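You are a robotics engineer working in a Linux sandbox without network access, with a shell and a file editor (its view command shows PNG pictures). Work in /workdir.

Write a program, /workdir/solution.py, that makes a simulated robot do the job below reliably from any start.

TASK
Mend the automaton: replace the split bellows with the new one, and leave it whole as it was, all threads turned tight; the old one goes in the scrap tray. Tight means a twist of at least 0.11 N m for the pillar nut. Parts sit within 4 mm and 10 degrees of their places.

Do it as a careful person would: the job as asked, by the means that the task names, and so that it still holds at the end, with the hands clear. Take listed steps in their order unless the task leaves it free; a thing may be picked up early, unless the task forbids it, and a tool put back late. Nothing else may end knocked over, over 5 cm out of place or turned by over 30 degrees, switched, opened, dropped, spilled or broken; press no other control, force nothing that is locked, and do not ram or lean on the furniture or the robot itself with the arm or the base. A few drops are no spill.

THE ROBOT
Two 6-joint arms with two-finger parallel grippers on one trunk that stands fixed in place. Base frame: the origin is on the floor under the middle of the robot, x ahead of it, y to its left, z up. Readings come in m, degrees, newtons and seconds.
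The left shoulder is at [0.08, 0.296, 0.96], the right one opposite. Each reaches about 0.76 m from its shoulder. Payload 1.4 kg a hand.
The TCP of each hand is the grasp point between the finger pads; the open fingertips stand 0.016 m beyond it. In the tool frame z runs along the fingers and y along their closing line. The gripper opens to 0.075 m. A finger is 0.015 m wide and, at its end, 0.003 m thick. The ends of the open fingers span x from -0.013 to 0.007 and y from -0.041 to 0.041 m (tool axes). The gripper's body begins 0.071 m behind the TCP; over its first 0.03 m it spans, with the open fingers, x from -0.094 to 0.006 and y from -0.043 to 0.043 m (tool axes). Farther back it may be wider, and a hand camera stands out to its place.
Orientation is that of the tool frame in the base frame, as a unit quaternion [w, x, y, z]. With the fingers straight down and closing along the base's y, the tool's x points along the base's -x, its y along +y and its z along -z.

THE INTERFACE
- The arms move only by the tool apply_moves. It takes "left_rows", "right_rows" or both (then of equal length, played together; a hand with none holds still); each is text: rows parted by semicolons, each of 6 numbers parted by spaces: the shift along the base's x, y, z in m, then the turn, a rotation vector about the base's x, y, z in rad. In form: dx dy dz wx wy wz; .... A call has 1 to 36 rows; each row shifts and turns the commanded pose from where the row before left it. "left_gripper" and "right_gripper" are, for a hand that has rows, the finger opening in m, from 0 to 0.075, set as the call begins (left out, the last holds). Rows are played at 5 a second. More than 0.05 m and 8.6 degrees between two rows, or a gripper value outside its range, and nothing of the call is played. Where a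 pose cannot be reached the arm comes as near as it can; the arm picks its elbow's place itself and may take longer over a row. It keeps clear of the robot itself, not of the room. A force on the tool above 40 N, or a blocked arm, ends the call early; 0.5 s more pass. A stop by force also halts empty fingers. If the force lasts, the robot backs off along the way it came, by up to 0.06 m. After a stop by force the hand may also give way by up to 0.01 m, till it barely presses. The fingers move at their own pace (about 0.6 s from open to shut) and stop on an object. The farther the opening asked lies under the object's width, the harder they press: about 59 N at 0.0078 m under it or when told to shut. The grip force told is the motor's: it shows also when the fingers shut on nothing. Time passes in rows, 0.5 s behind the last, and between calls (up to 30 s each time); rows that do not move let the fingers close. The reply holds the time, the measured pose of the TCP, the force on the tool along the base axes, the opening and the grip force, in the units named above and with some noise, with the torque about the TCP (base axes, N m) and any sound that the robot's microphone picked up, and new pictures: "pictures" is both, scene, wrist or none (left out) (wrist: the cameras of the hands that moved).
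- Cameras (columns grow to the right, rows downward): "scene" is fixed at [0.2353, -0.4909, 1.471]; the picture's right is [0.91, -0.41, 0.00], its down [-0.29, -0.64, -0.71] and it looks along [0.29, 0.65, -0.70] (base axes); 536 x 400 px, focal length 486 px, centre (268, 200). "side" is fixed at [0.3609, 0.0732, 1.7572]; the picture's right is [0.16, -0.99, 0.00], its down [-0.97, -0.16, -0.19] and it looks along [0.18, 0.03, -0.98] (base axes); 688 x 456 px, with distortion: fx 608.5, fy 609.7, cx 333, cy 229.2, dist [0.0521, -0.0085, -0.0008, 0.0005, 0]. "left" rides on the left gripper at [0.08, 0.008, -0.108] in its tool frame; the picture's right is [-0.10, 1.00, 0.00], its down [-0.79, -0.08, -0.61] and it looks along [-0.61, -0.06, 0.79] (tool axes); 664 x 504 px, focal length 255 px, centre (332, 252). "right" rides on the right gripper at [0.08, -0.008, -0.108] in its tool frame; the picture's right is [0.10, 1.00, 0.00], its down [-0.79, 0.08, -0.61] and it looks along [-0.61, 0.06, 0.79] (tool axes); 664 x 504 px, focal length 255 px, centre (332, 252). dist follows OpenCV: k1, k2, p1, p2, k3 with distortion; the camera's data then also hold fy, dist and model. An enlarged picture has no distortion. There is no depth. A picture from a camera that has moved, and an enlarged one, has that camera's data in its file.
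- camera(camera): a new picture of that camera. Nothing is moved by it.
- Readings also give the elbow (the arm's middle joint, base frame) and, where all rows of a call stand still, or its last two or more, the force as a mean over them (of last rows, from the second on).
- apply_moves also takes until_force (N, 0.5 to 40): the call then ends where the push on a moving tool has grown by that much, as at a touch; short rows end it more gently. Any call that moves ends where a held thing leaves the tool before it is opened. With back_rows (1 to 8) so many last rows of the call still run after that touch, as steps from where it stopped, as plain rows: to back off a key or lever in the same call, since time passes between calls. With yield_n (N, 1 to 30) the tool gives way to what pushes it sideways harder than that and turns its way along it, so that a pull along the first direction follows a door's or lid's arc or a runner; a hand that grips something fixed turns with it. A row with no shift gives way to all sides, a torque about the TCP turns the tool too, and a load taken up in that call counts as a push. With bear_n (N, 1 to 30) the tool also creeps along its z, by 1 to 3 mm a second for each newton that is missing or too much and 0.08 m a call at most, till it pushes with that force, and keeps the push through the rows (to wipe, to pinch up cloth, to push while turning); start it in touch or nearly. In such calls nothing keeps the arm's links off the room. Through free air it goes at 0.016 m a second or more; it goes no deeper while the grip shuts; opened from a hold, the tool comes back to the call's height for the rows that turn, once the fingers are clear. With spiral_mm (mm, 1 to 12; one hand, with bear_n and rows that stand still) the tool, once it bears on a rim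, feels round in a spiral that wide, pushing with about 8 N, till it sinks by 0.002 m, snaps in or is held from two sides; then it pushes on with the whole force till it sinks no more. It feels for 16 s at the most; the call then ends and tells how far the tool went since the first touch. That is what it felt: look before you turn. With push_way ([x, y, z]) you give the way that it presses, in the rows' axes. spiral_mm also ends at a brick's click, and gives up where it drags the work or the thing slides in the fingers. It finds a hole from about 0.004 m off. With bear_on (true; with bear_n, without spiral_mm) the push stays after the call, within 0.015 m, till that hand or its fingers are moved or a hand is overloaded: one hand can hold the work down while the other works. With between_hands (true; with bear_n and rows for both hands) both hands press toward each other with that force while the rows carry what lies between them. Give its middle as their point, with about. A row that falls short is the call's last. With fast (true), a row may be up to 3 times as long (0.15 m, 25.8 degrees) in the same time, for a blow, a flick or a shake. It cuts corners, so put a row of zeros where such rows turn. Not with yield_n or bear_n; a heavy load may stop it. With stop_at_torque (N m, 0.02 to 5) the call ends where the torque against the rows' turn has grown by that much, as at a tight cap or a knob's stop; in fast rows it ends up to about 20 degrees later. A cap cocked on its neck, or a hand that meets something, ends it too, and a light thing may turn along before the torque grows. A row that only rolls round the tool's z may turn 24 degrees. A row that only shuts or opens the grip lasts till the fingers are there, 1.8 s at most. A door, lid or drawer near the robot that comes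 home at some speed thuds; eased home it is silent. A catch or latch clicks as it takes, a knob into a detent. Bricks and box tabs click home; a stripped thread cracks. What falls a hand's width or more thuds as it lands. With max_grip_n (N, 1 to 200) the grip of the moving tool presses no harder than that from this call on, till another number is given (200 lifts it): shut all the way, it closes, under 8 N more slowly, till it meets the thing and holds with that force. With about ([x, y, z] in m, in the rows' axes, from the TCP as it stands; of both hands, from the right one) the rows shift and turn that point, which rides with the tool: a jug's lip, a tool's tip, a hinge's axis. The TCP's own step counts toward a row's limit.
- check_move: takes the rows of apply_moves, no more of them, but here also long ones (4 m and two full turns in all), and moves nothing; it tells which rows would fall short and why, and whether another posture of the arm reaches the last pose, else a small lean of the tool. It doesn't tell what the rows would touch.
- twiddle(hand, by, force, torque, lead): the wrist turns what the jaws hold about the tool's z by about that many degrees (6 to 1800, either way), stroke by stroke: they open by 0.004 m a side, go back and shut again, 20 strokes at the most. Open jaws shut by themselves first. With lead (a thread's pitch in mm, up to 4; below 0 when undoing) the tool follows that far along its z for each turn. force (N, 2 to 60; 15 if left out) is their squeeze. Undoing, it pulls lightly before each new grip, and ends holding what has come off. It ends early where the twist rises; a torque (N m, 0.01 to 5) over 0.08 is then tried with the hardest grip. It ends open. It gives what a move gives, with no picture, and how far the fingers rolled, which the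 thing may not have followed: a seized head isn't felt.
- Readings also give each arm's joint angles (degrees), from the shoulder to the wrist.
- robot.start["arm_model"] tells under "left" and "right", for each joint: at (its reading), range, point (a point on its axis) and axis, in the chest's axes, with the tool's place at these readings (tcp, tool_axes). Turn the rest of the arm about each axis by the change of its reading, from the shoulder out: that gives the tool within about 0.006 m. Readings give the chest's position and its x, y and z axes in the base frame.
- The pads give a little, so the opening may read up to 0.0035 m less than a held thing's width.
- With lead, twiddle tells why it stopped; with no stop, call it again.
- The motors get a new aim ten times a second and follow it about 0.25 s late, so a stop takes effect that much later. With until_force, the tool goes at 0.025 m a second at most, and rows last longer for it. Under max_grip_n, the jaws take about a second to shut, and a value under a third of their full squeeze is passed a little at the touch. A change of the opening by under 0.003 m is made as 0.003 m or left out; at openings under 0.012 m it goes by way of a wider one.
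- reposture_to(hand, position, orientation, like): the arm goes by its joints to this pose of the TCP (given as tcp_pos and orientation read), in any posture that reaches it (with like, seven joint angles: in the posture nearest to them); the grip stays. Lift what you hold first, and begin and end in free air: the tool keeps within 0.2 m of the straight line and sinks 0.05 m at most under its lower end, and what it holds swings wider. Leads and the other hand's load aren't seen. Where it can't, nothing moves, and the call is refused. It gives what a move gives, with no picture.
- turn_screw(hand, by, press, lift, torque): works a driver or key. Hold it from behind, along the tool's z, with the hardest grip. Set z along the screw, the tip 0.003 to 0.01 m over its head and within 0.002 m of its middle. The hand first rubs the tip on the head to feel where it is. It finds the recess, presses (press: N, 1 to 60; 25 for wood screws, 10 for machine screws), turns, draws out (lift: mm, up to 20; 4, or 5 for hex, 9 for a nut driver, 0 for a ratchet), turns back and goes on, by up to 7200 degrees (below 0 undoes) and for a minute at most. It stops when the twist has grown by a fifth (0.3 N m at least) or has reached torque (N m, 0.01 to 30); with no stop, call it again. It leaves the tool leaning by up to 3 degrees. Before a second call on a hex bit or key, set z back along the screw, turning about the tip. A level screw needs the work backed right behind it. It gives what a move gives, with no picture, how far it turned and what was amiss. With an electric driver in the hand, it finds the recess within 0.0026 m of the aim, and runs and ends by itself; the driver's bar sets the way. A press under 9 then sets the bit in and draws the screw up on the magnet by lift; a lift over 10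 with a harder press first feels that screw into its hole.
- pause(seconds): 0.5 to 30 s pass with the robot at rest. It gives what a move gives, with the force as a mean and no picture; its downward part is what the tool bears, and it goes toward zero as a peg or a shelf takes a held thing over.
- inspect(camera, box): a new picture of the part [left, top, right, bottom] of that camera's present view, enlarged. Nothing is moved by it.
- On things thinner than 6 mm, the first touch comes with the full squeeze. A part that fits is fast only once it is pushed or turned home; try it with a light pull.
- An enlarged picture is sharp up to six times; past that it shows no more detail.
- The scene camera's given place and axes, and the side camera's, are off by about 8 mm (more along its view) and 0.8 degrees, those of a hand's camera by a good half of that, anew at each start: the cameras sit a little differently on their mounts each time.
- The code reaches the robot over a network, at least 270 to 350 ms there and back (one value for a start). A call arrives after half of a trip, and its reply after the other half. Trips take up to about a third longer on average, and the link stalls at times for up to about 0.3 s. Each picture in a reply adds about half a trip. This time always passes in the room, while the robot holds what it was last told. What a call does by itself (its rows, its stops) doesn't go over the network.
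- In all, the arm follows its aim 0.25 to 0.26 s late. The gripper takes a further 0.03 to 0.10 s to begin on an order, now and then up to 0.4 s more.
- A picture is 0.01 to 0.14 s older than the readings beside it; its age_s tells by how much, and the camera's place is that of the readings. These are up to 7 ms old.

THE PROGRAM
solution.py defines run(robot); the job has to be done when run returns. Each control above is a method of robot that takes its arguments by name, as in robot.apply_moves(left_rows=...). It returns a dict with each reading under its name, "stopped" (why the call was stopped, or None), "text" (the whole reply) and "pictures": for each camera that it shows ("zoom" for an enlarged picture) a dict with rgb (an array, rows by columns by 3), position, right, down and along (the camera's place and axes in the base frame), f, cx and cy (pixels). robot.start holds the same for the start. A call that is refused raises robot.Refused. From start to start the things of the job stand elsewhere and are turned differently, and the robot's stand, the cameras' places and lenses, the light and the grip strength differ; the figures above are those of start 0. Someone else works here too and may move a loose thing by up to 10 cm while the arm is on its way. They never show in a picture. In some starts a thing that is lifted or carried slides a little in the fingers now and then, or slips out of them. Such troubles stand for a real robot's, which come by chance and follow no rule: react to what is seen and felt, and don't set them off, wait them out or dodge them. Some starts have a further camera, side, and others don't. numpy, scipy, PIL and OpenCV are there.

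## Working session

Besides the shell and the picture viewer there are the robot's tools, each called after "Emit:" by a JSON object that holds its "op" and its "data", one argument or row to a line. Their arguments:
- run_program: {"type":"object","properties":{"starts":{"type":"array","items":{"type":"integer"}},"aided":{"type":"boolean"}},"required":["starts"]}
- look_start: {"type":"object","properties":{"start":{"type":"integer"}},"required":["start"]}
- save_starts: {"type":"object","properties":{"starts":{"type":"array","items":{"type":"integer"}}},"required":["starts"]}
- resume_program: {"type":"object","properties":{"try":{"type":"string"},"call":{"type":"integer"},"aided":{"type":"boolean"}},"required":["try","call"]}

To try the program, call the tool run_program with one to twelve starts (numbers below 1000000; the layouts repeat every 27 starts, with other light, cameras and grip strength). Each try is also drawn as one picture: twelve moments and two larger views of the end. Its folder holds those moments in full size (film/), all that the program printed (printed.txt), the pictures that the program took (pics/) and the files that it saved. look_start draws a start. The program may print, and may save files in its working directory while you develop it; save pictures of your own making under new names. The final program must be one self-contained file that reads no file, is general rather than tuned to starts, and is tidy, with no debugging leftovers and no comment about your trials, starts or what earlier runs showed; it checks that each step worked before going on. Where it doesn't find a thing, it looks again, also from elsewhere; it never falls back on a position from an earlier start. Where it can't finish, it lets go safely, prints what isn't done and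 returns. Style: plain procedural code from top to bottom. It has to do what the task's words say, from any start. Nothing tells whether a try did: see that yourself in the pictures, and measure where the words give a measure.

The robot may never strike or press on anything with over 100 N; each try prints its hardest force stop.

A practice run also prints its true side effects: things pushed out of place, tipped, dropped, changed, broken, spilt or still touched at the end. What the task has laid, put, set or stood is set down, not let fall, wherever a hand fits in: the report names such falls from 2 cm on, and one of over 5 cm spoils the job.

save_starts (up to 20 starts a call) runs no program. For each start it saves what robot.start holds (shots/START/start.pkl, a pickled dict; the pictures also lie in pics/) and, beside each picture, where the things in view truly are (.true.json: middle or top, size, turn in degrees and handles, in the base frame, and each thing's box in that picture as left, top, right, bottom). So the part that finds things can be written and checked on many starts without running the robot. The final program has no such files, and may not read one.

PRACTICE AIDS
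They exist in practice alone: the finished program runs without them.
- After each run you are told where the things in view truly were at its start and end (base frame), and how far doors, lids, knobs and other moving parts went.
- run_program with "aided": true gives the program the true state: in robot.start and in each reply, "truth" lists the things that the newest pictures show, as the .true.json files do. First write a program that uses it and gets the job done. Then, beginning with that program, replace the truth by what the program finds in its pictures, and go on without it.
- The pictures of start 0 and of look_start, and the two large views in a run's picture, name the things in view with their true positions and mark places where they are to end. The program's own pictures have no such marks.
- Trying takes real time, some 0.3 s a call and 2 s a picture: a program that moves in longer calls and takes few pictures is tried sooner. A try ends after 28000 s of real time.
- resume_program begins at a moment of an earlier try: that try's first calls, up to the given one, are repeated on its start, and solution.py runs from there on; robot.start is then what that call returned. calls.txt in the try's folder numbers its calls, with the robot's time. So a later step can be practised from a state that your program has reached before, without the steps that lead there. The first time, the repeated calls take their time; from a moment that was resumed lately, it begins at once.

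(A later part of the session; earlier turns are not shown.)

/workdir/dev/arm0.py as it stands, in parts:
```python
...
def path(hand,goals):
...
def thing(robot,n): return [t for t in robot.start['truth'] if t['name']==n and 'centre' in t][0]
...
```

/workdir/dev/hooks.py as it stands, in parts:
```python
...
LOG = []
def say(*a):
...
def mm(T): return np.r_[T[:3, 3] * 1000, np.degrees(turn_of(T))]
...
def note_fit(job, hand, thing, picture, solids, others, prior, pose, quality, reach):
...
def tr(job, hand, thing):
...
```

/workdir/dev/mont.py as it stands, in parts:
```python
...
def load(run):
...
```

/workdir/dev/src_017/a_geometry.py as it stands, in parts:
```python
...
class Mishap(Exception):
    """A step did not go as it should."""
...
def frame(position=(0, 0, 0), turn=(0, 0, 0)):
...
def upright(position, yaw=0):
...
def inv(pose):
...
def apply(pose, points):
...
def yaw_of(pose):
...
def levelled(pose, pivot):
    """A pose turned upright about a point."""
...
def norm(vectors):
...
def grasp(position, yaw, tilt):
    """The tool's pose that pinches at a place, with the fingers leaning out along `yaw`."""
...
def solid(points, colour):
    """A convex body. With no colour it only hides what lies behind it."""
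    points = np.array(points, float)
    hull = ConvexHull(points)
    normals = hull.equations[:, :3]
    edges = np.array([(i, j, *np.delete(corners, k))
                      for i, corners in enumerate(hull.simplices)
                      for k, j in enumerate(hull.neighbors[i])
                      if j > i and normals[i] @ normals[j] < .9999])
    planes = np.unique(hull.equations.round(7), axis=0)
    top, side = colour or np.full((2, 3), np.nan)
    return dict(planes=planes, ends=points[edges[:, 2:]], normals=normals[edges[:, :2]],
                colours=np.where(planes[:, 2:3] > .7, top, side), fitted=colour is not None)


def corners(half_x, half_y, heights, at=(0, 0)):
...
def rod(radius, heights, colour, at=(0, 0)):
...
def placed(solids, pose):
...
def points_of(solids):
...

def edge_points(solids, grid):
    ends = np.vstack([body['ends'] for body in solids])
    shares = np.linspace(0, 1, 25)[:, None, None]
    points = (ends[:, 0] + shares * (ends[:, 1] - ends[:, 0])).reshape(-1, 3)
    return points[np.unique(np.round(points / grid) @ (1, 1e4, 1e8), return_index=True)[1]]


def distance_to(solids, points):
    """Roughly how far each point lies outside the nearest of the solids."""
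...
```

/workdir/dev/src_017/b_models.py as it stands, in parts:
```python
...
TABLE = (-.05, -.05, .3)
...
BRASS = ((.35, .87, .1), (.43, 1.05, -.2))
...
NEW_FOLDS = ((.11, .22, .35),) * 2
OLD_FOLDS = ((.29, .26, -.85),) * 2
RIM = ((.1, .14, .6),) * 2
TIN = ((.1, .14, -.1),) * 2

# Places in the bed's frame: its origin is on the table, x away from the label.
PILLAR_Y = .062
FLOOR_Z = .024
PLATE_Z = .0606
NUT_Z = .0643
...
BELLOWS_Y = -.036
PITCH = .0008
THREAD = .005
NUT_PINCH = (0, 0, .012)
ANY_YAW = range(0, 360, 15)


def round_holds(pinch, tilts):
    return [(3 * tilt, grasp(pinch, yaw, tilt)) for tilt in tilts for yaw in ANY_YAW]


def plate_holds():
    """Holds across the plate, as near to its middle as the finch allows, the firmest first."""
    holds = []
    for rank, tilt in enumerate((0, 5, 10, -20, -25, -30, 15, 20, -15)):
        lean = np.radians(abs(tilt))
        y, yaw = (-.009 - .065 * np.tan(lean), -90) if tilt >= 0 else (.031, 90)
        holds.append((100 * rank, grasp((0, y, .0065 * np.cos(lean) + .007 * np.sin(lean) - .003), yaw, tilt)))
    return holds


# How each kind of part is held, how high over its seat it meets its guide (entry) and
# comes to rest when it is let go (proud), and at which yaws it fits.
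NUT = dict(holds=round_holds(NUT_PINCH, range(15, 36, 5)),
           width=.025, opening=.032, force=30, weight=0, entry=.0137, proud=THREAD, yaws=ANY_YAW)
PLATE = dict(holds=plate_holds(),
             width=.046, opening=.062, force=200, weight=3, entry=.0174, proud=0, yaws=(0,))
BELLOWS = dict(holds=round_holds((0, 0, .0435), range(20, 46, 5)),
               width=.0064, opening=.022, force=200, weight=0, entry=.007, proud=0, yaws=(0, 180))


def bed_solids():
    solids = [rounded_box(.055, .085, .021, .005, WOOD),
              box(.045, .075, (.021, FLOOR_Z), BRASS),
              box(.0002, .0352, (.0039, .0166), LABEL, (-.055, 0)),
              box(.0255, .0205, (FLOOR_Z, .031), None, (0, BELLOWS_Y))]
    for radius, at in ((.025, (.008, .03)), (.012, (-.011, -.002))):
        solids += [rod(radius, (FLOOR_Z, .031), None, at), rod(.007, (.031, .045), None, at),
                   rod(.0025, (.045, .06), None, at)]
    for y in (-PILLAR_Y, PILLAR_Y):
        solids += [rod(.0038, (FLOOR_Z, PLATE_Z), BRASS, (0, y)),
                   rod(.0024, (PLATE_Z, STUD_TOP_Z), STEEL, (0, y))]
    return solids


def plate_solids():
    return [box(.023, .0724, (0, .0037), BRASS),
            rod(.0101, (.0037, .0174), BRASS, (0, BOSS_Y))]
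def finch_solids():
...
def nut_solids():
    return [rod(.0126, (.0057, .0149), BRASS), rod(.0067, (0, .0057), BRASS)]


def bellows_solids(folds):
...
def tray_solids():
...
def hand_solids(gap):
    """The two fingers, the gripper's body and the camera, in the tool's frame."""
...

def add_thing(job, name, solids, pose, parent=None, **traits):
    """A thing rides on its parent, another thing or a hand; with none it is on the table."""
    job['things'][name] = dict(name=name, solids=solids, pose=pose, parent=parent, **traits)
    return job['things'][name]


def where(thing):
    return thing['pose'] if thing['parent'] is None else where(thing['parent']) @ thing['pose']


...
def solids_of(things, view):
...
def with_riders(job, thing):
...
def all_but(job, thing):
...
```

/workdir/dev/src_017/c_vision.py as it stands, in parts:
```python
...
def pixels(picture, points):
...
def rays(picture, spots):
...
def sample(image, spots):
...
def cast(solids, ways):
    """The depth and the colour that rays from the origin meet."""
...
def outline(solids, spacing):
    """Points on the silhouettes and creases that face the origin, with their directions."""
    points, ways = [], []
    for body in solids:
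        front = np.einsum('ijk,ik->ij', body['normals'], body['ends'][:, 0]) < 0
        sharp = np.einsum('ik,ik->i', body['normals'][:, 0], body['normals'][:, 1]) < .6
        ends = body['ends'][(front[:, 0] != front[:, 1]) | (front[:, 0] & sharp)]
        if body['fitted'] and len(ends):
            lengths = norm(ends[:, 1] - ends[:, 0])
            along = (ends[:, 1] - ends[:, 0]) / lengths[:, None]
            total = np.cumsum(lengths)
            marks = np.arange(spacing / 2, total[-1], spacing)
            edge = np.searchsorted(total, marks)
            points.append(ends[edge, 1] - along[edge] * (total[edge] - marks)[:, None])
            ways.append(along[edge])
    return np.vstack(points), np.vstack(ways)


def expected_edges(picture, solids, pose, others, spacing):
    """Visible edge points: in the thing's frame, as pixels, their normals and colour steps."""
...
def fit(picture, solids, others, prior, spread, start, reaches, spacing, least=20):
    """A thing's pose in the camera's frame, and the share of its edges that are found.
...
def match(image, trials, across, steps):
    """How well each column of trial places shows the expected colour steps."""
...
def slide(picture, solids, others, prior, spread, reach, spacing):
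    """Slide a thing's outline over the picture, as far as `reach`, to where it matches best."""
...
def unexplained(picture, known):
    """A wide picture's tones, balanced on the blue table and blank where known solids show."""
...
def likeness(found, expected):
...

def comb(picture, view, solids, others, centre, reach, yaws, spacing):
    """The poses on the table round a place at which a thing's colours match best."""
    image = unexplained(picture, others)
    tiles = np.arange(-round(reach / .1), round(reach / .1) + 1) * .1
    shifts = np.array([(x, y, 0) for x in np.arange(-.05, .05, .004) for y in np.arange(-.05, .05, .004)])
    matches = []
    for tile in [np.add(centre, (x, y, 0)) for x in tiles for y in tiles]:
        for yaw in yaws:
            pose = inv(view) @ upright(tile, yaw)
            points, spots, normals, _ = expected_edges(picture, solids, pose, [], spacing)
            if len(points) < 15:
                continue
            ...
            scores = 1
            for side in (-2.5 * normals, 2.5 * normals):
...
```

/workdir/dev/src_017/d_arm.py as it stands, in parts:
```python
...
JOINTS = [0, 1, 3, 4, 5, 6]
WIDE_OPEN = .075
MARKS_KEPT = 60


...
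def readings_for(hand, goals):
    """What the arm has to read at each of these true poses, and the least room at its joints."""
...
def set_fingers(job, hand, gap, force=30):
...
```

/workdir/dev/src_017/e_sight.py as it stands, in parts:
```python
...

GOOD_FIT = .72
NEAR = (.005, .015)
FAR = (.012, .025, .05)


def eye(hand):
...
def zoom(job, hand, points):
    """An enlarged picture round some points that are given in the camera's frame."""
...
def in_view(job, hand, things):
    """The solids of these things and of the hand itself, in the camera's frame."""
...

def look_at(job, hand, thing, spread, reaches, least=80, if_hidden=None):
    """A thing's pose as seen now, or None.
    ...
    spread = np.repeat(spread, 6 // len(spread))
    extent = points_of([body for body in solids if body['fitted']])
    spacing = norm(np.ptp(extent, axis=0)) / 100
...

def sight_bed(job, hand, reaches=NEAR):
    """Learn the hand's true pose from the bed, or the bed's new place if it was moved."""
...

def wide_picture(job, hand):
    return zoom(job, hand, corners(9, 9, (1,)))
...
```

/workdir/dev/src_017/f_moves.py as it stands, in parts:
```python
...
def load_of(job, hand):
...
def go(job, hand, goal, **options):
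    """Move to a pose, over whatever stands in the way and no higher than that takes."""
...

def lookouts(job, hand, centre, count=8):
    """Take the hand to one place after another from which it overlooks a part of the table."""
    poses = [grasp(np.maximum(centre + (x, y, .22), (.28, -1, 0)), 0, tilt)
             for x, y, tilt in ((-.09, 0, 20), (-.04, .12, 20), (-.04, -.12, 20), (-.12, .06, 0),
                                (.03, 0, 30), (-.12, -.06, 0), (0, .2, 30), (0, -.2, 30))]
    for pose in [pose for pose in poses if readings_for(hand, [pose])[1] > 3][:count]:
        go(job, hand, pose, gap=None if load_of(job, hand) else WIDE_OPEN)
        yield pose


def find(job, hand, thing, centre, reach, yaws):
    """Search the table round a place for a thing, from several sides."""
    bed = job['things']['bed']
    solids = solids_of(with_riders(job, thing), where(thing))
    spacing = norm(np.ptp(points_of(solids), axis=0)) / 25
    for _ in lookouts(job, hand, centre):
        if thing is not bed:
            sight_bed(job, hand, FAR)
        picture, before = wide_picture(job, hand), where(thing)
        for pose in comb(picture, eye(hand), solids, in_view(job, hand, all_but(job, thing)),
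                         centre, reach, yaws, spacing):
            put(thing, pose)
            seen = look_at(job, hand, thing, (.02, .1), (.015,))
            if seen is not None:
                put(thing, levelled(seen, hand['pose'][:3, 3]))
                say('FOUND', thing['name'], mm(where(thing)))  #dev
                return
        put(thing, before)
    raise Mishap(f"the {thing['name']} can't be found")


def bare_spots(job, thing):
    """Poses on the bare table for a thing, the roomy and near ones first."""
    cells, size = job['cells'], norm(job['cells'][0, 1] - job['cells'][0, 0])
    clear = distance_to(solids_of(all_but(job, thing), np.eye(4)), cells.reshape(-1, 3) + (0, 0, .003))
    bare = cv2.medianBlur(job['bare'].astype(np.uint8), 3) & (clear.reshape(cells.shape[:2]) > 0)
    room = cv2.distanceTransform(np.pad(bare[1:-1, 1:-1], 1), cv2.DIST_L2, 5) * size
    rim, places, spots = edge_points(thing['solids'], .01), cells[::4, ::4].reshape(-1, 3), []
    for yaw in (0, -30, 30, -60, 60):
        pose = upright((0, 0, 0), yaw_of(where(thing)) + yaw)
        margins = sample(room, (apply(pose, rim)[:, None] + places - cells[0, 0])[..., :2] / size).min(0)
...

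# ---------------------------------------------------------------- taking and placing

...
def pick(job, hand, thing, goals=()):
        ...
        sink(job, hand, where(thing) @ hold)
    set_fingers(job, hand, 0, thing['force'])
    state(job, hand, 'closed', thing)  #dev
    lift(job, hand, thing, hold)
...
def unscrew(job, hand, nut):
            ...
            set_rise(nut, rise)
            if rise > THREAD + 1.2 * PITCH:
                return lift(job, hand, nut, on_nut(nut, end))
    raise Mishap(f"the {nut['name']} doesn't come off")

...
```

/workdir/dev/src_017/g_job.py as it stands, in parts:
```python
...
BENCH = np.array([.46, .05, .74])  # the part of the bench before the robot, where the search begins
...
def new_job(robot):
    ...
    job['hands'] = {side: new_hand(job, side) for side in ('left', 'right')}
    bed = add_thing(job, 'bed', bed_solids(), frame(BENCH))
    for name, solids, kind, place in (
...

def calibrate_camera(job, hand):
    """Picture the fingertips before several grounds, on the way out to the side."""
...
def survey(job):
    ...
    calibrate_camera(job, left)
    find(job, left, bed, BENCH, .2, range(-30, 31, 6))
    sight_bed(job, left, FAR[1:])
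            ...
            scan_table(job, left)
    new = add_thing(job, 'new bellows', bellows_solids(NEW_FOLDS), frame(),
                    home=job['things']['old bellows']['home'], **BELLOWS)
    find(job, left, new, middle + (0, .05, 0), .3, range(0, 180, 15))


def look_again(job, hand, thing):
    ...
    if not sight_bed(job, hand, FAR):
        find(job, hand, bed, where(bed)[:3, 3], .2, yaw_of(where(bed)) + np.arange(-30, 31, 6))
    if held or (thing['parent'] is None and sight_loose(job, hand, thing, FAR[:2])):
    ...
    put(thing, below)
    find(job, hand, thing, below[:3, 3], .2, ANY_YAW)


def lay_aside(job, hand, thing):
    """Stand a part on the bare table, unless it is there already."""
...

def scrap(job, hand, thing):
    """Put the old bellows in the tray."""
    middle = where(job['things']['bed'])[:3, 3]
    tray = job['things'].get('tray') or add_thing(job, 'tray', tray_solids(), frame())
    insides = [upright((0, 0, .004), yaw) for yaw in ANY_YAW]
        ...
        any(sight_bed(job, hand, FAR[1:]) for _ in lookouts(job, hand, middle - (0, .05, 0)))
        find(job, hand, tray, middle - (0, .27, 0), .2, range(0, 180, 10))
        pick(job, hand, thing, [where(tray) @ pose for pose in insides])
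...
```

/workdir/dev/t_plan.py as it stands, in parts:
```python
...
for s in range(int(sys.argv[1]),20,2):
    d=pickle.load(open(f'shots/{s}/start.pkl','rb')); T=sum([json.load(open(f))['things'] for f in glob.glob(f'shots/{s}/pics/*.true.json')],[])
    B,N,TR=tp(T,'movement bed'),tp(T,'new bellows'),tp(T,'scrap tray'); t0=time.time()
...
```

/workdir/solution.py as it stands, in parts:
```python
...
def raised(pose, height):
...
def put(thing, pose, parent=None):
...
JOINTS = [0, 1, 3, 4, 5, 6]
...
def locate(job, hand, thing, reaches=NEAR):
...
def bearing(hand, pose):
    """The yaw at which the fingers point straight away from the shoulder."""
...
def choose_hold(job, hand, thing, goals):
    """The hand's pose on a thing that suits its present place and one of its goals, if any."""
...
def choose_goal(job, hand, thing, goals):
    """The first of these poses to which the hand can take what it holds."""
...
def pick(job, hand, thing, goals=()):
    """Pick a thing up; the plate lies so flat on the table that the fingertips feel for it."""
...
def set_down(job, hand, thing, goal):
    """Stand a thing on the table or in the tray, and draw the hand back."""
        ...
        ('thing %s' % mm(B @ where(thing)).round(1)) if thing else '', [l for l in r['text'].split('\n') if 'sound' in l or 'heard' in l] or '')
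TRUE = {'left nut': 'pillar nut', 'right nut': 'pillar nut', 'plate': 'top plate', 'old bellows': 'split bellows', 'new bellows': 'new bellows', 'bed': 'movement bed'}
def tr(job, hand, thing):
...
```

View /workdir/dev/out.png

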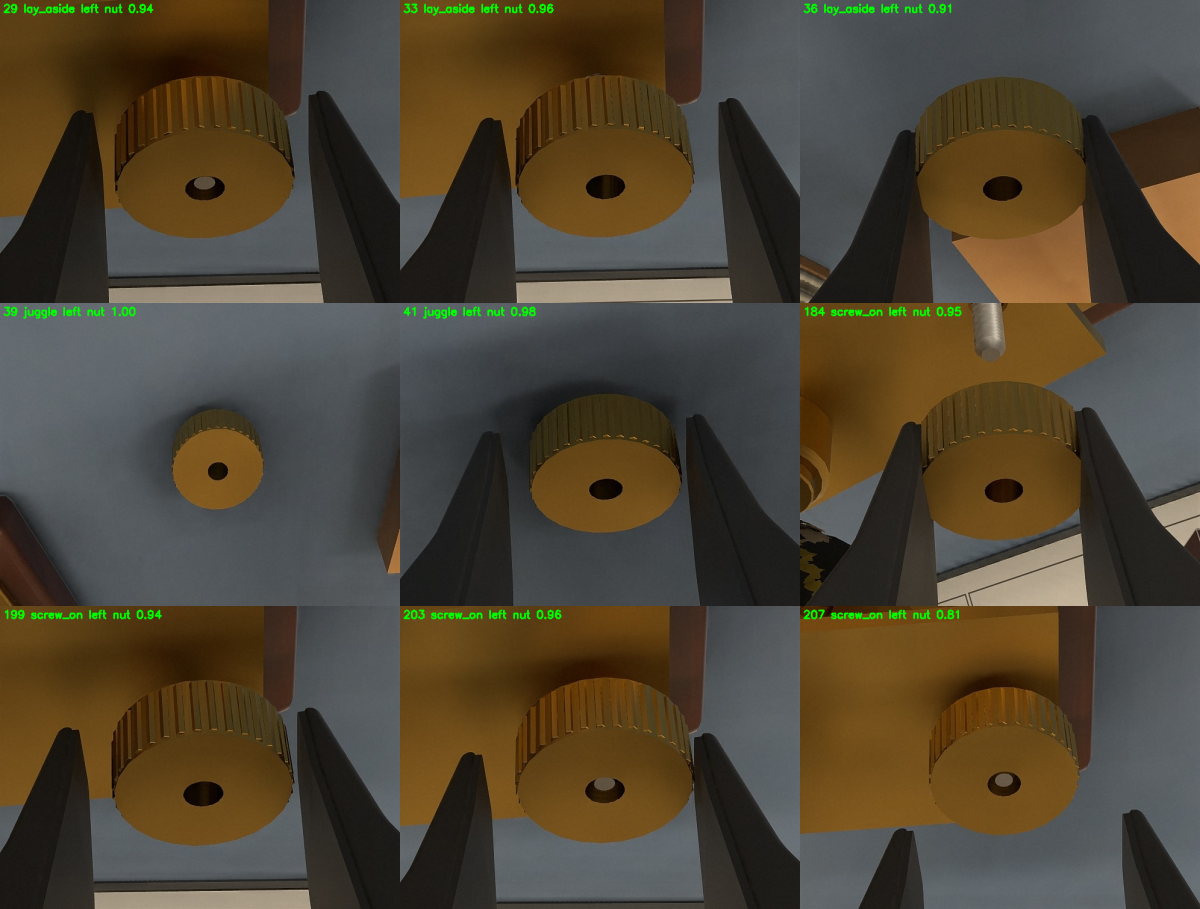

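```bash
cd /workdir && python3 - <<'EOF'
import re
def sub(path, old, new, count=1):
    s=open(path).read()
    assert s.count(old)>=1, (path, old[:60])
    if count==1: assert s.count(old)==1, (path, old[:60], s.count(old))
    open(path,'w').write(s.replace(old,new))

# geometry
sub('src/a_geometry.py', """                colours=np.where(planes[:, 2:3] > .7, top, side), fitted=colour is not None)""",
"""                colours=np.where(planes[:, 2:3] > .7, top, side), colour=colour)""")
sub('src/a_geometry.py', """def edge_points(solids, grid):""", """def grounded(solids, pose):
    \"\"\"A pose shifted so that the solids rest on the ground, over the origin.\"\"\"
    points = apply(pose, points_of(solids))
    return frame(-(points.min(0) + points.max(0) * (1, 1, 0)) / (2, 2, 1)) @ pose


def edge_points(solids, grid):""")
sub('src/c_vision.py', "if body['fitted'] and len(ends):", "if body['colour'] and len(ends):")
sub('src/e_sight.py', "if body['fitted']])", "if body['colour']])")

s=open('src/b_models.py').read()
a=s.index('def round_holds'); b=s.index('def bed_solids'); c=s.index('def add_thing'); d=s.index('def where')
head=s[:a].replace("TIN = ((.1, .14, -.1),) * 2\n","TIN = ((.1, .14, -.1),) * 2\nBORE = ((.3, .5, -1.2),) * 2\n").replace("ANY_YAW = range(0, 360, 15)\n","ANY_YAW = range(0, 360, 15)\nLOW_TILTS = range(-35, 41, 5)  # how far the hand can lean when it works on the table's top\n")
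solids=s[b:c].replace("    return [rod(.0126, (.0057, .0149), BRASS), rod(.0067, (0, .0057), BRASS)]",
 "    return [rod(.0126, (.0057, .0149), BRASS), rod(.0067, (0, .0057), BRASS), rod(.0028, (-.0001, .015), BORE)]")
mid='''def round_holds(pinch, tilts):
    return [(3 * tilt, grasp(pinch, yaw, tilt)) for tilt in tilts for yaw in ANY_YAW]


def plate_holds():
    """Holds across the plate, as near to its middle as the finch allows, the firmest first."""
    holds = []
    for rank, tilt in enumerate((0, 5, 10, -20, -25, -30, 15, 20, -15)):
        lean = np.radians(abs(tilt))
        y, yaw = (-.009 - .065 * np.tan(lean), -90) if tilt >= 0 else (.031, 90)
        holds.append((100 * rank, grasp((0, y, .0065 * np.cos(lean) + .007 * np.sin(lean) - .003), yaw, tilt)))
    return holds


def standing(solids, turns, holds=()):
    """A stance: the thing's solids, the yaws at which it looks different, its holds and its own axis."""
    return dict(solids=solids, turns=turns, holds=holds, axis=np.array([0., 0., 1.]))


def lying(solids, lean, roll, pinch, opening):
    """The stance of a thing that has fallen over; the holds that lie most along its axis cost least."""
    pose = grounded(solids, frame(turn=(0, np.radians(lean), 0)) @ upright((0, 0, 0), roll))
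    solids = [solid(apply(pose, points_of([body])), body['colour']) for body in solids]
    pinch, axis = np.maximum(apply(pose, pinch), (-1, -1, .0105)), pose[:3, 2]
    fingers, points = hand_solids(opening), edge_points(solids, .002)
    holds = [grasp(pinch, yaw, tilt) for yaw in (ANY_YAW if lean == 180 else (0, 180)) for tilt in LOW_TILTS]
    holds = [(10 * np.degrees(np.arccos(-hold[:3, 2] @ axis * .999)), hold) for hold in holds
             if distance_to(fingers, apply(inv(hold), points)).min() > 0]
    return dict(solids=solids, turns=(0,) if lean == 180 else ANY_YAW, holds=holds, axis=axis)


# Each kind of part has its stances, its grip, the height over its seat at which it meets its
# guide (entry) and comes to rest when it is let go (proud), and the yaws at which it fits.

def nut_kind():
    stances = [standing(nut_solids(), (0,), round_holds(NUT_PINCH, range(15, 36, 5)))]
    stances += [lying(nut_solids(), lean, 0, (0, 0, .0105), .032) for lean in (48, 90, 180)]
    return dict(stances=stances, width=.025, opening=.032, weight=0, entry=.0137, proud=THREAD, yaws=ANY_YAW)


def plate_kind():
    stances = [standing(plate_solids(), ANY_YAW, plate_holds())]
    return dict(stances=stances, width=.046, opening=.062, weight=3, entry=.0174, proud=0, yaws=(0,))


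def bellows_kind(folds):
    stances = [standing(bellows_solids(folds), range(0, 180, 15), round_holds((0, 0, .0435), range(20, 46, 5)))]
    stances += [lying(bellows_solids(folds), 90, roll, (0, 0, .047), .022) for roll in (0, 90)]
    return dict(stances=stances, width=.0064, opening=.022, weight=0, entry=.007, proud=0, yaws=(0, 180))


def add_thing(job, name, pose, parent, stances, **traits):
    """A thing rides on its parent, another thing or a hand; with none it is on the table."""
    job['things'][name] = dict(stances[0], name=name, pose=pose, parent=parent, stances=stances, **traits)
    return job['things'][name]


def stands(thing):
    return thing['axis'][2] == 1


'''
open('src/b_models.py','w').write(head+solids+mid+s[d:])

# comb
s=open('src/c_vision.py').read()
s=s[:s.index('def comb(')]+'''def comb(picture, image, view, stance, places, size):
    """Try a stance all over squares of the table round some places; the matches and their scores."""
    marks = np.linspace(-size / 2, size / 2, 25)
    shifts = np.array([(x, y, 0) for x in marks for y in marks])
    spacing = norm(np.ptp(points_of(stance['solids']), axis=0)) / 25
    matches = []
    for place, yaw in [(place, yaw) for place in places for yaw in stance['turns']]:
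        pose = inv(view) @ upright(place, yaw)
        points, spots, normals, _ = expected_edges(picture, stance['solids'], pose, [], spacing)
        if len(points) < 15:
            continue
        trials = pixels(picture, apply(pose, points)[:, None] + shifts @ view[:3, :3])
        across = normals * max(2.5, size / 32 * picture['f'] / pose[2, 3])
        scores = 1
        for side in (-across, across):
            colours = cast(placed(stance['solids'], pose), rays(picture, spots + side))[1]
            scores = scores * likeness(sample(image, trials + side[:, None]), colours[:, None])
        scores = np.nan_to_num(scores).mean(0)
        matches.append((scores.max(), upright(place + shifts[scores.argmax()], yaw)))
    return matches


def best_apart(matches, count):
    """The best of some matches that lie well apart from each other."""
    best = []
    for score, pose in sorted(matches, key=lambda match: -match[0]):
        if len(best) < count and score > .02 and all(norm(pose[:3, 3] - other[:3, 3]) > .03 for other in best):
            best.append(pose)
            say('   comb %.2f' % score, mm(pose)[[0, 1, 5]])  #dev
    return best


'''
open('src/c_vision.py','w').write(s)

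s=open('src/e_sight.py').read()
a=s.index('def look_at'); b=s.index('def sight_bed')
s=s[:a]+'''def measure(job, hand, thing, spread, reach, least):
    """Fit a thing to a new picture: the share of its edges that are found, and its pose.

    `spread` is how well its place and its turn are known, `reach` how far off it is
    looked for, and `least` how many points of its edges have to be in view.
    """
    solids = solids_of(with_riders(job, thing), where(thing))
    others = in_view(job, hand, all_but(job, thing))
    prior = inv(eye(hand)) @ where(thing)
    spread = np.repeat(spread, 6 // len(spread))
    extent = points_of([body for body in solids if body['colour']])
    spacing = norm(np.ptp(extent, axis=0)) / 100
    stages = np.array([2.2, 1.4, .7, .4]) * max(spacing, .001)
    picture = zoom(job, hand, apply(prior, extent + np.sign(extent - extent.mean(0)) * (reach + .001)))
    pose, quality = fit(picture, solids, others, prior, spread, prior, stages, spacing, least)
    if 0 <= quality < .95:
        start = slide(picture, solids, others, prior, spread, reach, 2 * spacing)
        other = fit(picture, solids, others, prior, spread, start, stages, spacing, least)
        if other[1] > quality + .02:
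            pose, quality = other
    note_fit(job, hand, thing, picture, solids, others, prior, pose, quality, reach)  #dev
    return quality, eye(hand) @ pose


def look_at(job, hand, thing, spread, reaches, least=80, if_hidden=None):
    """A thing's pose as seen now, or None; `if_hidden` where too little of it is in view."""
    for reach in reaches:
        quality, pose = measure(job, hand, thing, spread, reach, least)
        if quality > GOOD_FIT:
            return pose
    return if_hidden if quality < 0 else None


'''+s[b:]
a=s.index('def wide_picture')
s=s[:a]+'''def table_picture(job, hand, points, known):
    """A picture round some points in the camera's frame, and its tones where no known thing shows."""
    picture = zoom(job, hand, points)
    return picture, unexplained(picture, in_view(job, hand, known))


def scan_table(job, hand):
    """Note which of the table's cells in view are bare."""
    picture, image = table_picture(job, hand, WHOLE_VIEW, job['things'].values())
    bare = likeness(sample(image, pixels(picture, apply(inv(eye(hand)), job['cells']))), TABLE)
    job['bare'] = np.where(np.isnan(bare), job['bare'], bare > .25)
    LOG[-1]['bare'] = job['bare']  #dev


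def recognise(job, hand, thing, place):
    """Look closely at a place on the table; True if the thing stands or lies there in full view."""
    size = norm(np.ptp(points_of(thing['solids']), axis=0)) / 2 + .02
    around = apply(inv(eye(hand)), place + corners(size, size, (0, .03)))
    picture, image = table_picture(job, hand, around, all_but(job, thing))
    best, known = SURE_FIT, dict(thing)
    for stance in thing['stances']:
        for pose in best_apart(comb(picture, image, eye(hand), stance, [place], .03), 1):
            thing.update(stance, pose=pose, parent=None)
            quality, seen = measure(job, hand, thing, (.02, .1), .015, 450)
            seen = levelled(seen, hand['pose'][:3, 3])
            if quality > best and distance_to(solids_of(all_but(job, thing), seen), np.array([(0, 0, .005)]))[0] > 0:
                best, known = quality, dict(thing, pose=seen)
    thing.update(known)
    return best > SURE_FIT


def spot(job, hand, thing, centre, reach):
    """Search the table round a place for a thing, as far as it is in view."""
    picture, image = table_picture(job, hand, WHOLE_VIEW, all_but(job, thing))
    marks = np.arange(-reach, reach + .01, .1)
    places = [centre + (x, y, 0) for x in marks for y in marks if .15 < centre[0] + x < .85]
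    matches = [match for stance in thing['stances'] for match in comb(picture, image, eye(hand), stance, places, .1)]
    return any(recognise(job, hand, thing, pose[:3, 3]) for pose in best_apart(matches, 3))


'''
s=s.replace("GOOD_FIT = .72\n","GOOD_FIT = .72\nSURE_FIT = .82\nWHOLE_VIEW = corners(9, 9, (1,))\n")
open('src/e_sight.py','w').write(s)

s=open('src/f_moves.py').read()
a=s.index('def lookouts'); b=s.index('# ---------------------------------------------------------------- taking and placing')
s=s[:a]+'''def lookouts(job, hand, centre, count=8):
    """Take the hand to one place after another from which it overlooks a part of the table."""
    poses = [grasp(np.maximum(centre + (x, y, .22), (.28, -1, 0)), 0, tilt)
             for x, y, tilt in ((-.09, 0, 20), (-.04, .12, 20), (-.12, .06, 0), (-.04, -.12, 20),
                                (-.12, -.06, 0), (.03, 0, 30), (0, .2, 30), (0, -.2, 30))]
    for pose in [pose for pose in poses if readings_for(hand, [pose])[1] > 3][:count]:
        go(job, hand, pose, gap=None if load_of(job, hand) else WIDE_OPEN)
        yield pose


def find(job, hand, thing, centre):
    """Search the table for a thing from several sides: first round a place, then round the bed."""
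    bed = job['things']['bed']
    for middle, reach in ((centre, .2), (where(bed)[:3, 3], .4)):
        for _ in lookouts(job, hand, middle):
            if thing is not bed:
                sight_bed(job, hand, FAR)
            if spot(job, hand, thing, middle, reach):
                say('FOUND', thing['name'], mm(where(thing)), thing['axis'])  #dev
                tr(job, hand, thing)  #dev
                return
    raise Mishap(f"the {thing['name']} can't be found")


def bare_spots(job, thing, near, poses):
    """Where on the bare table a held thing has room in one of these poses; the roomy and near ones first."""
    cells, size = job['cells'], norm(job['cells'][0, 1] - job['cells'][0, 0])
    clear = distance_to(solids_of(all_but(job, thing), np.eye(4)), cells.reshape(-1, 3) + (0, 0, .003))
    bare = cv2.medianBlur(job['bare'].astype(np.uint8), 3) & (clear.reshape(cells.shape[:2]) > 0)
    room = cv2.distanceTransform(np.pad(bare[1:-1, 1:-1], 1), cv2.DIST_L2, 5) * size
    places, spots = cells[::4, ::4].reshape(-1, 3), []
    for cost, pose in poses:
        rim = apply(pose, edge_points(thing['solids'], .01))
        margins = sample(room, (rim[:, None] + places - cells[0, 0])[..., :2] / size).min(0)
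        costs = cost + norm(places - near) - 5 * np.minimum(margins, .04)
        spots += [(cost, frame(place) @ pose)
                  for cost, place, margin in zip(costs, places, margins) if margin > .02]
    return [pose for _, pose in sorted(spots, key=lambda spot: spot[0])]


'''+s[b:]
s=s.replace("    set_fingers(job, hand, 0, thing['force'])\n","    set_fingers(job, hand, 0, FULL_GRIP)\n")
s=s.replace("""            if rise > THREAD + 1.2 * PITCH:
""","""            if rise > THREAD + 1.2 * PITCH:
                set_fingers(job, hand, 0, FULL_GRIP)
""")
open('src/f_moves.py','w').write(s)
sub('src/d_arm.py',"WIDE_OPEN = .075\n","WIDE_OPEN = .075\nFULL_GRIP = 200\n")

s=open('src/g_job.py').read()
a=s.index("    bed = add_thing(job, 'bed'"); b=s.index('def calibrate_camera')
s=s[:a]+'''    bed = add_thing(job, 'bed', frame(BENCH), None, [standing(bed_solids(), range(-30, 31, 6))])
    for name, kind, place in (('plate', plate_kind(), (0, 0, PLATE_Z)),
                              ('old bellows', bellows_kind(OLD_FOLDS), (0, BELLOWS_Y, FLOOR_Z)),
                              ('left nut', nut_kind(), (0, PILLAR_Y, NUT_Z)),
                              ('right nut', nut_kind(), (0, -PILLAR_Y, NUT_Z))):
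        add_thing(job, name, frame(place), bed, home=frame(place), **kind)
    add_thing(job, 'finch', frame(), job['things']['plate'], [standing(finch_solids(), ())])
    return job


'''+s[b:]
s=s.replace("find(job, left, bed, BENCH, .2, range(-30, 31, 6))","find(job, left, bed, BENCH)")
s=s.replace("""    new = add_thing(job, 'new bellows', bellows_solids(NEW_FOLDS), frame(),
                    home=job['things']['old bellows']['home'], **BELLOWS)
    find(job, left, new, middle + (0, .05, 0), .3, range(0, 180, 15))
""","""    new = add_thing(job, 'new bellows', frame(), None, home=job['things']['old bellows']['home'],
                    **bellows_kind(NEW_FOLDS))
    find(job, left, new, middle + (0, .05, 0))
""")
s=s.replace("find(job, hand, bed, where(bed)[:3, 3], .2, yaw_of(where(bed)) + np.arange(-30, 31, 6))","find(job, hand, bed, where(bed)[:3, 3])")
s=s.replace("add_thing(job, 'tray', tray_solids(), frame())","add_thing(job, 'tray', frame(), None, [standing(tray_solids(), range(0, 180, 10))])")
s=s.replace(", .2, range(0, 180, 10))",")")
s=s.replace("find(job, hand, thing, below[:3, 3], .2, ANY_YAW)","find(job, hand, thing, below[:3, 3])")
open('src/g_job.py','w').write(s)
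EOF
grep -n "bare_spots\|wide_picture\|fitted" src/*.py
```

```text
src/a_geometry.py:5:are fitted to the pictures of the hand cameras.
src/f_moves.py:117:def bare_spots(job, thing, near, poses):
src/g_job.py:79:    goal = choose_goal(job, hand, thing, bare_spots(job, thing))
src/g_job.py:85:        spots = bare_spots(job, thing)
```

```bash
cd /workdir && python3 - <<'EOF'
s=open('src/g_job.py').read()
a=s.index('def lay_aside'); b=s.index('def scrap')
s=s[:a]+'''def lay_down(job, hand, thing, near, poses):
    """Set a held thing down near a place, on a spot that is seen to be bare."""
    goal = choose_goal(job, hand, thing, bare_spots(job, thing, near, poses))
    for _ in range(4):
        say('SPOT', mm(inv(where(job['things']['bed'])) @ goal))  #dev
        go(job, hand, raised(goal, .04) @ inv(thing['pose']))
        sight_bed(job, hand, FAR[:1])
        scan_table(job, hand)
        spots = bare_spots(job, thing, near, poses)
        if any(np.allclose(spot, goal) for spot in spots):
            return set_down(job, hand, thing, goal)
        goal = choose_goal(job, hand, thing, spots)
    raise Mishap(f"there is no room for the {thing['name']}")


def lay_aside(job, hand, thing):
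    """Stand a part on the bare table, unless it is there already."""
    if thing['parent'] is None:
        return
    if thing['parent'] is not hand:
        (unscrew if thing['proud'] else pick)(job, hand, thing)
    lay_down(job, hand, thing, where(thing)[:3, 3],
             [(.001 * abs(yaw), upright((0, 0, 0), yaw_of(where(thing)) + yaw)) for yaw in (0, -30, 30, -60, 60)])
    locate(job, hand, thing)


def stand_up(job, hand, thing):
    """Turn a thing that has fallen over upright, by as much at a time as the hand can lean.

    It is laid down crosswise to the arm, where the hand can lean both ways for the next turn.
    """
    front = where(job['things']['bed']) @ frame((-.12, 0, 0))
    for _ in range(5):
        if thing['parent'] is None:
            if stands(thing):
                return
            pick(job, hand, thing)
        tilt = max(LOW_TILTS, key=lambda tilt: (grasp((0, 0, 0), 0, tilt) @ thing['pose'])[2, :3] @ thing['axis'])
        turned = [grasp((0, 0, 0), bearing(hand, front) + yaw, tilt) @ thing['pose'] for yaw in (-100, -80, 80, 100)]
        say('TURN to tilt', tilt, 'lean %.0f' % np.degrees(np.arccos(turned[0][2, :3] @ thing['axis'] * .9999)))  #dev
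        lay_down(job, hand, thing, front[:3, 3], [(0, grounded(thing['solids'], pose)) for pose in turned])
        find(job, hand, thing, where(thing)[:3, 3])
    raise Mishap(f"the {thing['name']} won't stand up")


'''+s[b:]
open('src/g_job.py','w').write(s)
EOF
python3 dev/mk.py - && cat > dev/t_up.py <<'EOF'
"""offline: can fallen things be stood up? t_up.py left|near thing seed"""
import sys,json,glob,time; sys.path.insert(0,'dev')
from tune import *
import solution
solution.say=lambda *a: None
def tp(T,n):
    t=[t for t in T if t['name']==n and 'centre' in t]
    return upright(np.r_[t[0]['centre'][:2],.74],t[0]['yaw']+90) if t else None
rng=np.random.default_rng(int(sys.argv[3])); name=sys.argv[2]
for trial in range(int(sys.argv[4])):
    s=rng.integers(20)
    d=pickle.load(open(f'shots/{s}/start.pkl','rb')); T=sum([json.load(open(f))['things'] for f in glob.glob(f'shots/{s}/pics/*.true.json')],[])
    B=tp(T,'movement bed'); t0=time.time()
    job=new_job(type('r',(),dict(start=d))); L,R=job['hands'].values(); th=job['things']; put(th['bed'],B); middle=B[:3,3]
    x, y = np.meshgrid(np.arange(.25, middle[0] + .15, .005), middle[1] + np.arange(-.25, .35, .005))
    job.update(cells=np.dstack([x, y, 0 * x + middle[2]]), bare=(x>middle[0]-.19)&(x<middle[0]+.09)&(y>middle[1]-.17)&(y<middle[1]+.15))
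    t=th[name]
    if 'bellows' in name:
        for n in ('plate','left nut','right nut'): put(th[n],frame())
    while True:
        p=(where(t)[:3,3]+rng.normal(0,.06,3))*(1,1,0)+(0,0,.74); q=np.abs(p-middle)
        if (q[0]>.075 or q[1]>.105) and p[0]>middle[0]-.18: break
    k=rng.integers(1,len(t['stances'])); t.update(t['stances'][k]); put(t,upright(p,rng.uniform(-180,180)))
    line='bed %s at %s yaw %4.0f:'%(B[:2,3],(p-middle)[:2],yaw_of(where(t)))
    for turn in range(5):
        hand=L if sys.argv[1]=='left' or where(t)[1,3]>0 else R
        lean=np.degrees(np.arccos(t['axis'][2]*.9999)); line+=' |%s %.0f'%(hand['name'][0],lean)
        try:
            hold=choose_hold(job,hand,t,()); hand['pose']=where(t)@hold; put(t,where(t),hand)
            front = B @ frame((-.12, 0, 0))
            tilt = max(LOW_TILTS, key=lambda tilt: (grasp((0, 0, 0), 0, tilt) @ t['pose'])[2, :3] @ t['axis'])
            turned = [grasp((0, 0, 0), bearing(hand, front) + yaw, tilt) @ t['pose'] for yaw in (-100, -80, 80, 100)]
            g=choose_goal(job,hand,t,bare_spots(job,t,front[:3,3],[(0, grounded(t['solids'], pose)) for pose in turned]))
        except Mishap as e: line+=' FAIL '+str(e); break
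        ax=g[:3,:3]@t['axis']; lean=np.degrees(np.arccos(ax[2]*.9999)); line+=' ->%.0f t%d at %s'%(lean,tilt,(g[:2,3]-middle[:2]))
        k=0 if lean<33 else (1 if lean<62 else 2 if lean<117 else 3) if 'nut' in name else (0 if lean<42 else k)
        t.update(t['stances'][k]); put(t,upright(np.r_[g[:2,3],.74],np.degrees(np.arctan2(ax[1],ax[0]))))
        if k==0: line+=' OK'; break
    print(line,'%.0fs'%(time.time()-t0),flush=True)
EOF
export OMP_NUM_THREADS=1; (timeout 500 python3 dev/t_up.py left "right nut" 1 24 > /tmp/a.txt 2>&1 &  timeout 500 python3 dev/t_up.py left "old bellows" 2 16 > /tmp/b.txt 2>&1; wait); cat /tmp/a.txt /tmp/b.txt
```

```text
bed [0.53 0.04] at [ 0.08 -0.  ] yaw   81: |l 90 FAIL the hand can't get at the right nut 3s
bed [0.48 0.09] at [ 0.13 -0.13] yaw   41: |l 90 FAIL the hand can't get at the right nut 3s
bed [0.43 0.04] at [ 0.02 -0.11] yaw -111: |l 179 ->105 t-35 at [-0.12 -0.01] |l 90 ->65 t-35 at [-0.12 -0.01] |l 90 ->65 t-35 at [-0.12 -0.01] |l 90 ->65 t-35 at [-0.12 -0.01] |l 90 ->65 t-35 at [-0.12 -0.01] 1s
bed [0.53 0.04] at [ 0.02 -0.12] yaw  -79: |l 48 FAIL the hand can't get at the right nut 3s
bed [0.53 0.04] at [ 0.01 -0.16] yaw -157: |l 48 FAIL the hand can't get at the right nut 3s
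bed [0.43 0.04] at [-0.14 -0.07] yaw   81: |l 179 ->105 t-35 at [-0.12 -0.01] |l 90 ->65 t-35 at [-0.12 -0.01] |l 90 ->65 t-35 at [-0.12 -0.01] |l 90 ->65 t-35 at [-0.12 -0.01] |l 90 ->65 t-35 at [-0.12 -0.01] 1s
bed [0.43 0.09] at [-0.05 -0.15] yaw  -88: |l 90 ->50 t40 at [-0.12 -0.02] |l 48 ->2 t15 at [-0.12 -0.02] OK 1s
bed [0.43 0.09] at [ 0.03 -0.12] yaw  122: |l 48 FAIL the hand can't get at the right nut 2s
bed [0.43 0.09] at [-0.15 -0.02] yaw -140: |l 179 ->105 t-35 at [-0.12 -0.01] |l 90 ->45 t-35 at [-0.11 -0.01] |l 48 ->3 t-35 at [-0.11 -0.  ] OK 1s
bed [0.53 0.14] at [ 0.04 -0.11] yaw   28: |l 48 ->43 t40 at [-0.12 -0.01] |l 48 ->2 t15 at [-0.13 -0.02] OK 1s
bed [0.43 0.04] at [ 0.   -0.13] yaw -103: |l 179 ->105 t-35 at [-0.12 -0.01] |l 90 ->65 t-35 at [-0.12 -0.01] |l 90 ->65 t-35 at [-0.12 -0.01] |l 90 ->65 t-35 at [-0.12 -0.01] |l 90 ->65 t-35 at [-0.12 -0.01] 1s
bed [0.48 0.09] at [-0.06 -0.12] yaw  -97: |l 48 ->8 t40 at [-0.13 -0.02] OK 1s
bed [0.43 0.04] at [ 0.01 -0.19] yaw   70: |l 179 ->105 t-35 at [-0.12 -0.01] |l 90 ->65 t-35 at [-0.12 -0.01] |l 90 ->65 t-35 at [-0.12 -0.01] |l 90 ->65 t-35 at [-0.12 -0.01] |l 90 ->65 t-35 at [-0.12 -0.01] 1s
bed [0.53 0.09] at [-0.1  -0.01] yaw   89: |l 90 ->15 t-35 at [-0.11 -0.  ] OK 0s
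bed [0.48 0.09] at [ 0.08 -0.03] yaw  -71: |l 90 FAIL the hand can't get at the right nut 2s
bed [0.43 0.09] at [ 0.06 -0.22] yaw -100: |l 179 ->105 t-35 at [-0.12 -0.01] |l 90 ->45 t-35 at [-0.11 -0.01] |l 48 ->3 t-35 at [-0.11 -0.  ] OK 1s
bed [0.43 0.04] at [0.11 0.06] yaw  -76: |l 90 ->60 t40 at [-0.12 -0.01] |l 48 ->23 t-35 at [-0.12 -0.01] OK 1s
bed [0.43 0.09] at [-0.   -0.14] yaw   14: |l 179 ->105 t-35 at [-0.12 -0.01] |l 90 ->45 t-35 at [-0.11 -0.01] |l 48 ->3 t-35 at [-0.11 -0.  ] OK 1s
bed [0.43 0.09] at [-0.03 -0.14] yaw  -18: |l 179 ->105 t-35 at [-0.12 -0.01] |l 90 ->45 t-35 at [-0.11 -0.01] |l 48 ->3 t-35 at [-0.11 -0.  ] OK 1s
bed [0.48 0.04] at [-0.12 -0.04] yaw -137: |l 179 ->105 t-35 at [-0.13 -0.01] |l 90 ->45 t-35 at [-0.12 -0.01] |l 48 ->3 t-35 at [-0.12 -0.  ] OK 1s
bed [0.53 0.09] at [-0.04 -0.13] yaw  -85: |l 90 FAIL the hand can't get at the right nut 2s
bed [0.43 0.04] at [-0.1   0.05] yaw   38: |l 48 ->2 t-25 at [-0.11 -0.  ] OK 0s
bed [0.53 0.04] at [-0.15  0.12] yaw  -12: |l 48 ->2 t30 at [-0.12 -0.02] OK 0s
bed [0.48 0.04] at [-0.   -0.17] yaw  111: |l 48 FAIL the hand can't get at the right nut 2s
bed [0.48 0.04] at [0.11 0.03] yaw -160: |l 90 ->15 t-35 at [-0.12  0.01] OK 1s
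bed [0.53 0.09] at [-0.1  -0.14] yaw -107: |l 90 ->60 t40 at [-0.13 -0.02] |l 90 ->15 t-35 at [-0.1   0.01] OK 1s
bed [0.43 0.09] at [ 0.11 -0.08] yaw   69: |l 90 FAIL the hand can't get at the old bellows 1s
bed [0.53 0.09] at [0.06 0.11] yaw  -33: |l 90 FAIL the hand can't get at the old bellows 1s
bed [0.53 0.09] at [-0.09 -0.18] yaw    1: |l 90 FAIL the hand can't get at the old bellows 1s
bed [0.43 0.09] at [-0.   -0.11] yaw   68: |l 90 FAIL the hand can't get at the old bellows 1s
bed [0.48 0.04] at [-0.09 -0.05] yaw  166: |l 90 ->15 t-35 at [-0.12  0.01] OK 0s
bed [0.48 0.09] at [ 0.15 -0.02] yaw -157: |l 90 FAIL the hand can't get at the old bellows 1s
bed [0.48 0.04] at [-0.12  0.02] yaw  172: |l 90 ->15 t-35 at [-0.12  0.01] OK 0s
bed [0.48 0.04] at [-0.03 -0.12] yaw  138: |l 90 ->15 t-35 at [-0.12  0.01] OK 1s
bed [0.53 0.09] at [ 0.08 -0.08] yaw  -76: |l 90 FAIL the hand can't get at the old bellows 1s
bed [0.43 0.09] at [ 0.02 -0.13] yaw  160: |l 90 ->15 t-35 at [-0.11  0.01] OK 0s
bed [0.53 0.09] at [-0.08 -0.08] yaw   86: |l 90 ->15 t-35 at [-0.1   0.01] OK 0s
bed [0.53 0.09] at [ 0.01 -0.11] yaw -156: |l 90 ->15 t-35 at [-0.11  0.01] OK 0s
bed [0.48 0.04] at [0.09 0.01] yaw   77: |l 90 FAIL the hand can't get at the old bellows 1s
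bed [0.53 0.14] at [-0.11 -0.01] yaw -115: |l 90 ->15 t-35 at [-0.11  0.01] OK 0s
```

```bash
cd /workdir && cat > dev/t_side.py <<'EOF'
"""offline: which tilts suit at the table, by place and yaw"""
import sys,json,glob,time; sys.path.insert(0,'dev')
from tune import *
import solution
d=pickle.load(open(f'shots/0/start.pkl','rb'))
job=new_job(type('r',(),dict(start=d))); L,R=job['hands'].values()
print(np.array(L['arm']['range'])[JOINTS])
for p in ((.3,.05),(.35,.05),(.41,.05),(.35,.2),(.45,.25),(.5,-.08),(.6,.05)):
    b=bearing(L,frame((*p,.75))); line='%s b %.0f:'%(p,b)
    for yaw in range(-150,181,30):
        ok=[t for t in range(-35,41,5) if readings_for(L,[grasp((*p,.751),b+yaw,t),grasp((*p,.80),b+yaw,t)])[1]>3]
        line+=' %d:%s'%(yaw,'%d..%d'%(ok[0],ok[-1]) if ok else '-')
    print(line)
EOF
export OMP_NUM_THREADS=1; (timeout 500 python3 dev/t_up.py near "right nut" 1 24 > /tmp/a.txt 2>&1 &  timeout 500 python3 dev/t_side.py > /tmp/b.txt 2>&1; wait); grep -c OK /tmp/a.txt; grep FAIL /tmp/a.txt; cat /tmp/b.txt
```

```text
22
bed [0.53 0.04] at [ 0.08 -0.  ] yaw   81: |l 90 FAIL the hand can't get at the right nut 3s
bed [0.48 0.09] at [ 0.08 -0.03] yaw  -71: |l 90 FAIL the hand can't get at the right nut 2s
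[[-148.  173.]
 [ -88.  118.]
 [   2.  175.]
 [ -88.   88.]
 [   2.  178.]
 [-118.  118.]]
(0.3, 0.05) b -46: -150:- -120:-35..0 -90:-35..40 -60:-35..40 -30:-25..40 0:-25..40 30:-25..40 60:-35..40 90:-35..40 120:-35..0 150:- 180:-
(0.35, 0.05) b -41: -150:- -120:-35..0 -90:-35..40 -60:-35..40 -30:-20..40 0:-15..40 30:-20..40 60:-35..40 90:-35..40 120:-35..0 150:- 180:-
(0.41, 0.05) b -36: -150:- -120:-35..0 -90:-35..40 -60:-20..40 -30:-10..40 0:-10..40 30:-10..40 60:-20..40 90:-35..40 120:-35..0 150:- 180:-
(0.35, 0.2) b -19: -150:- -120:-35..0 -90:-35..40 -60:-35..40 -30:-35..40 0:-30..40 30:-35..40 60:-35..40 90:-35..40 120:-35..0 150:- 180:-
(0.45, 0.25) b -7: -150:- -120:-35..0 -90:-35..40 -60:-30..40 -30:-20..40 0:-15..40 30:-20..40 60:-30..40 90:-35..40 120:-35..0 150:- 180:-
(0.5, -0.08) b -41: -150:- -120:-35..-20 -90:- -60:40..40 -30:25..40 0:25..40 30:25..40 60:40..40 90:- 120:-35..-20 150:- 180:-
(0.6, 0.05) b -25: -150:- -120:-35..-30 -90:- -60:- -30:30..40 0:30..40 30:30..40 60:- 90:- 120:-35..-30 150:- 180:-
```

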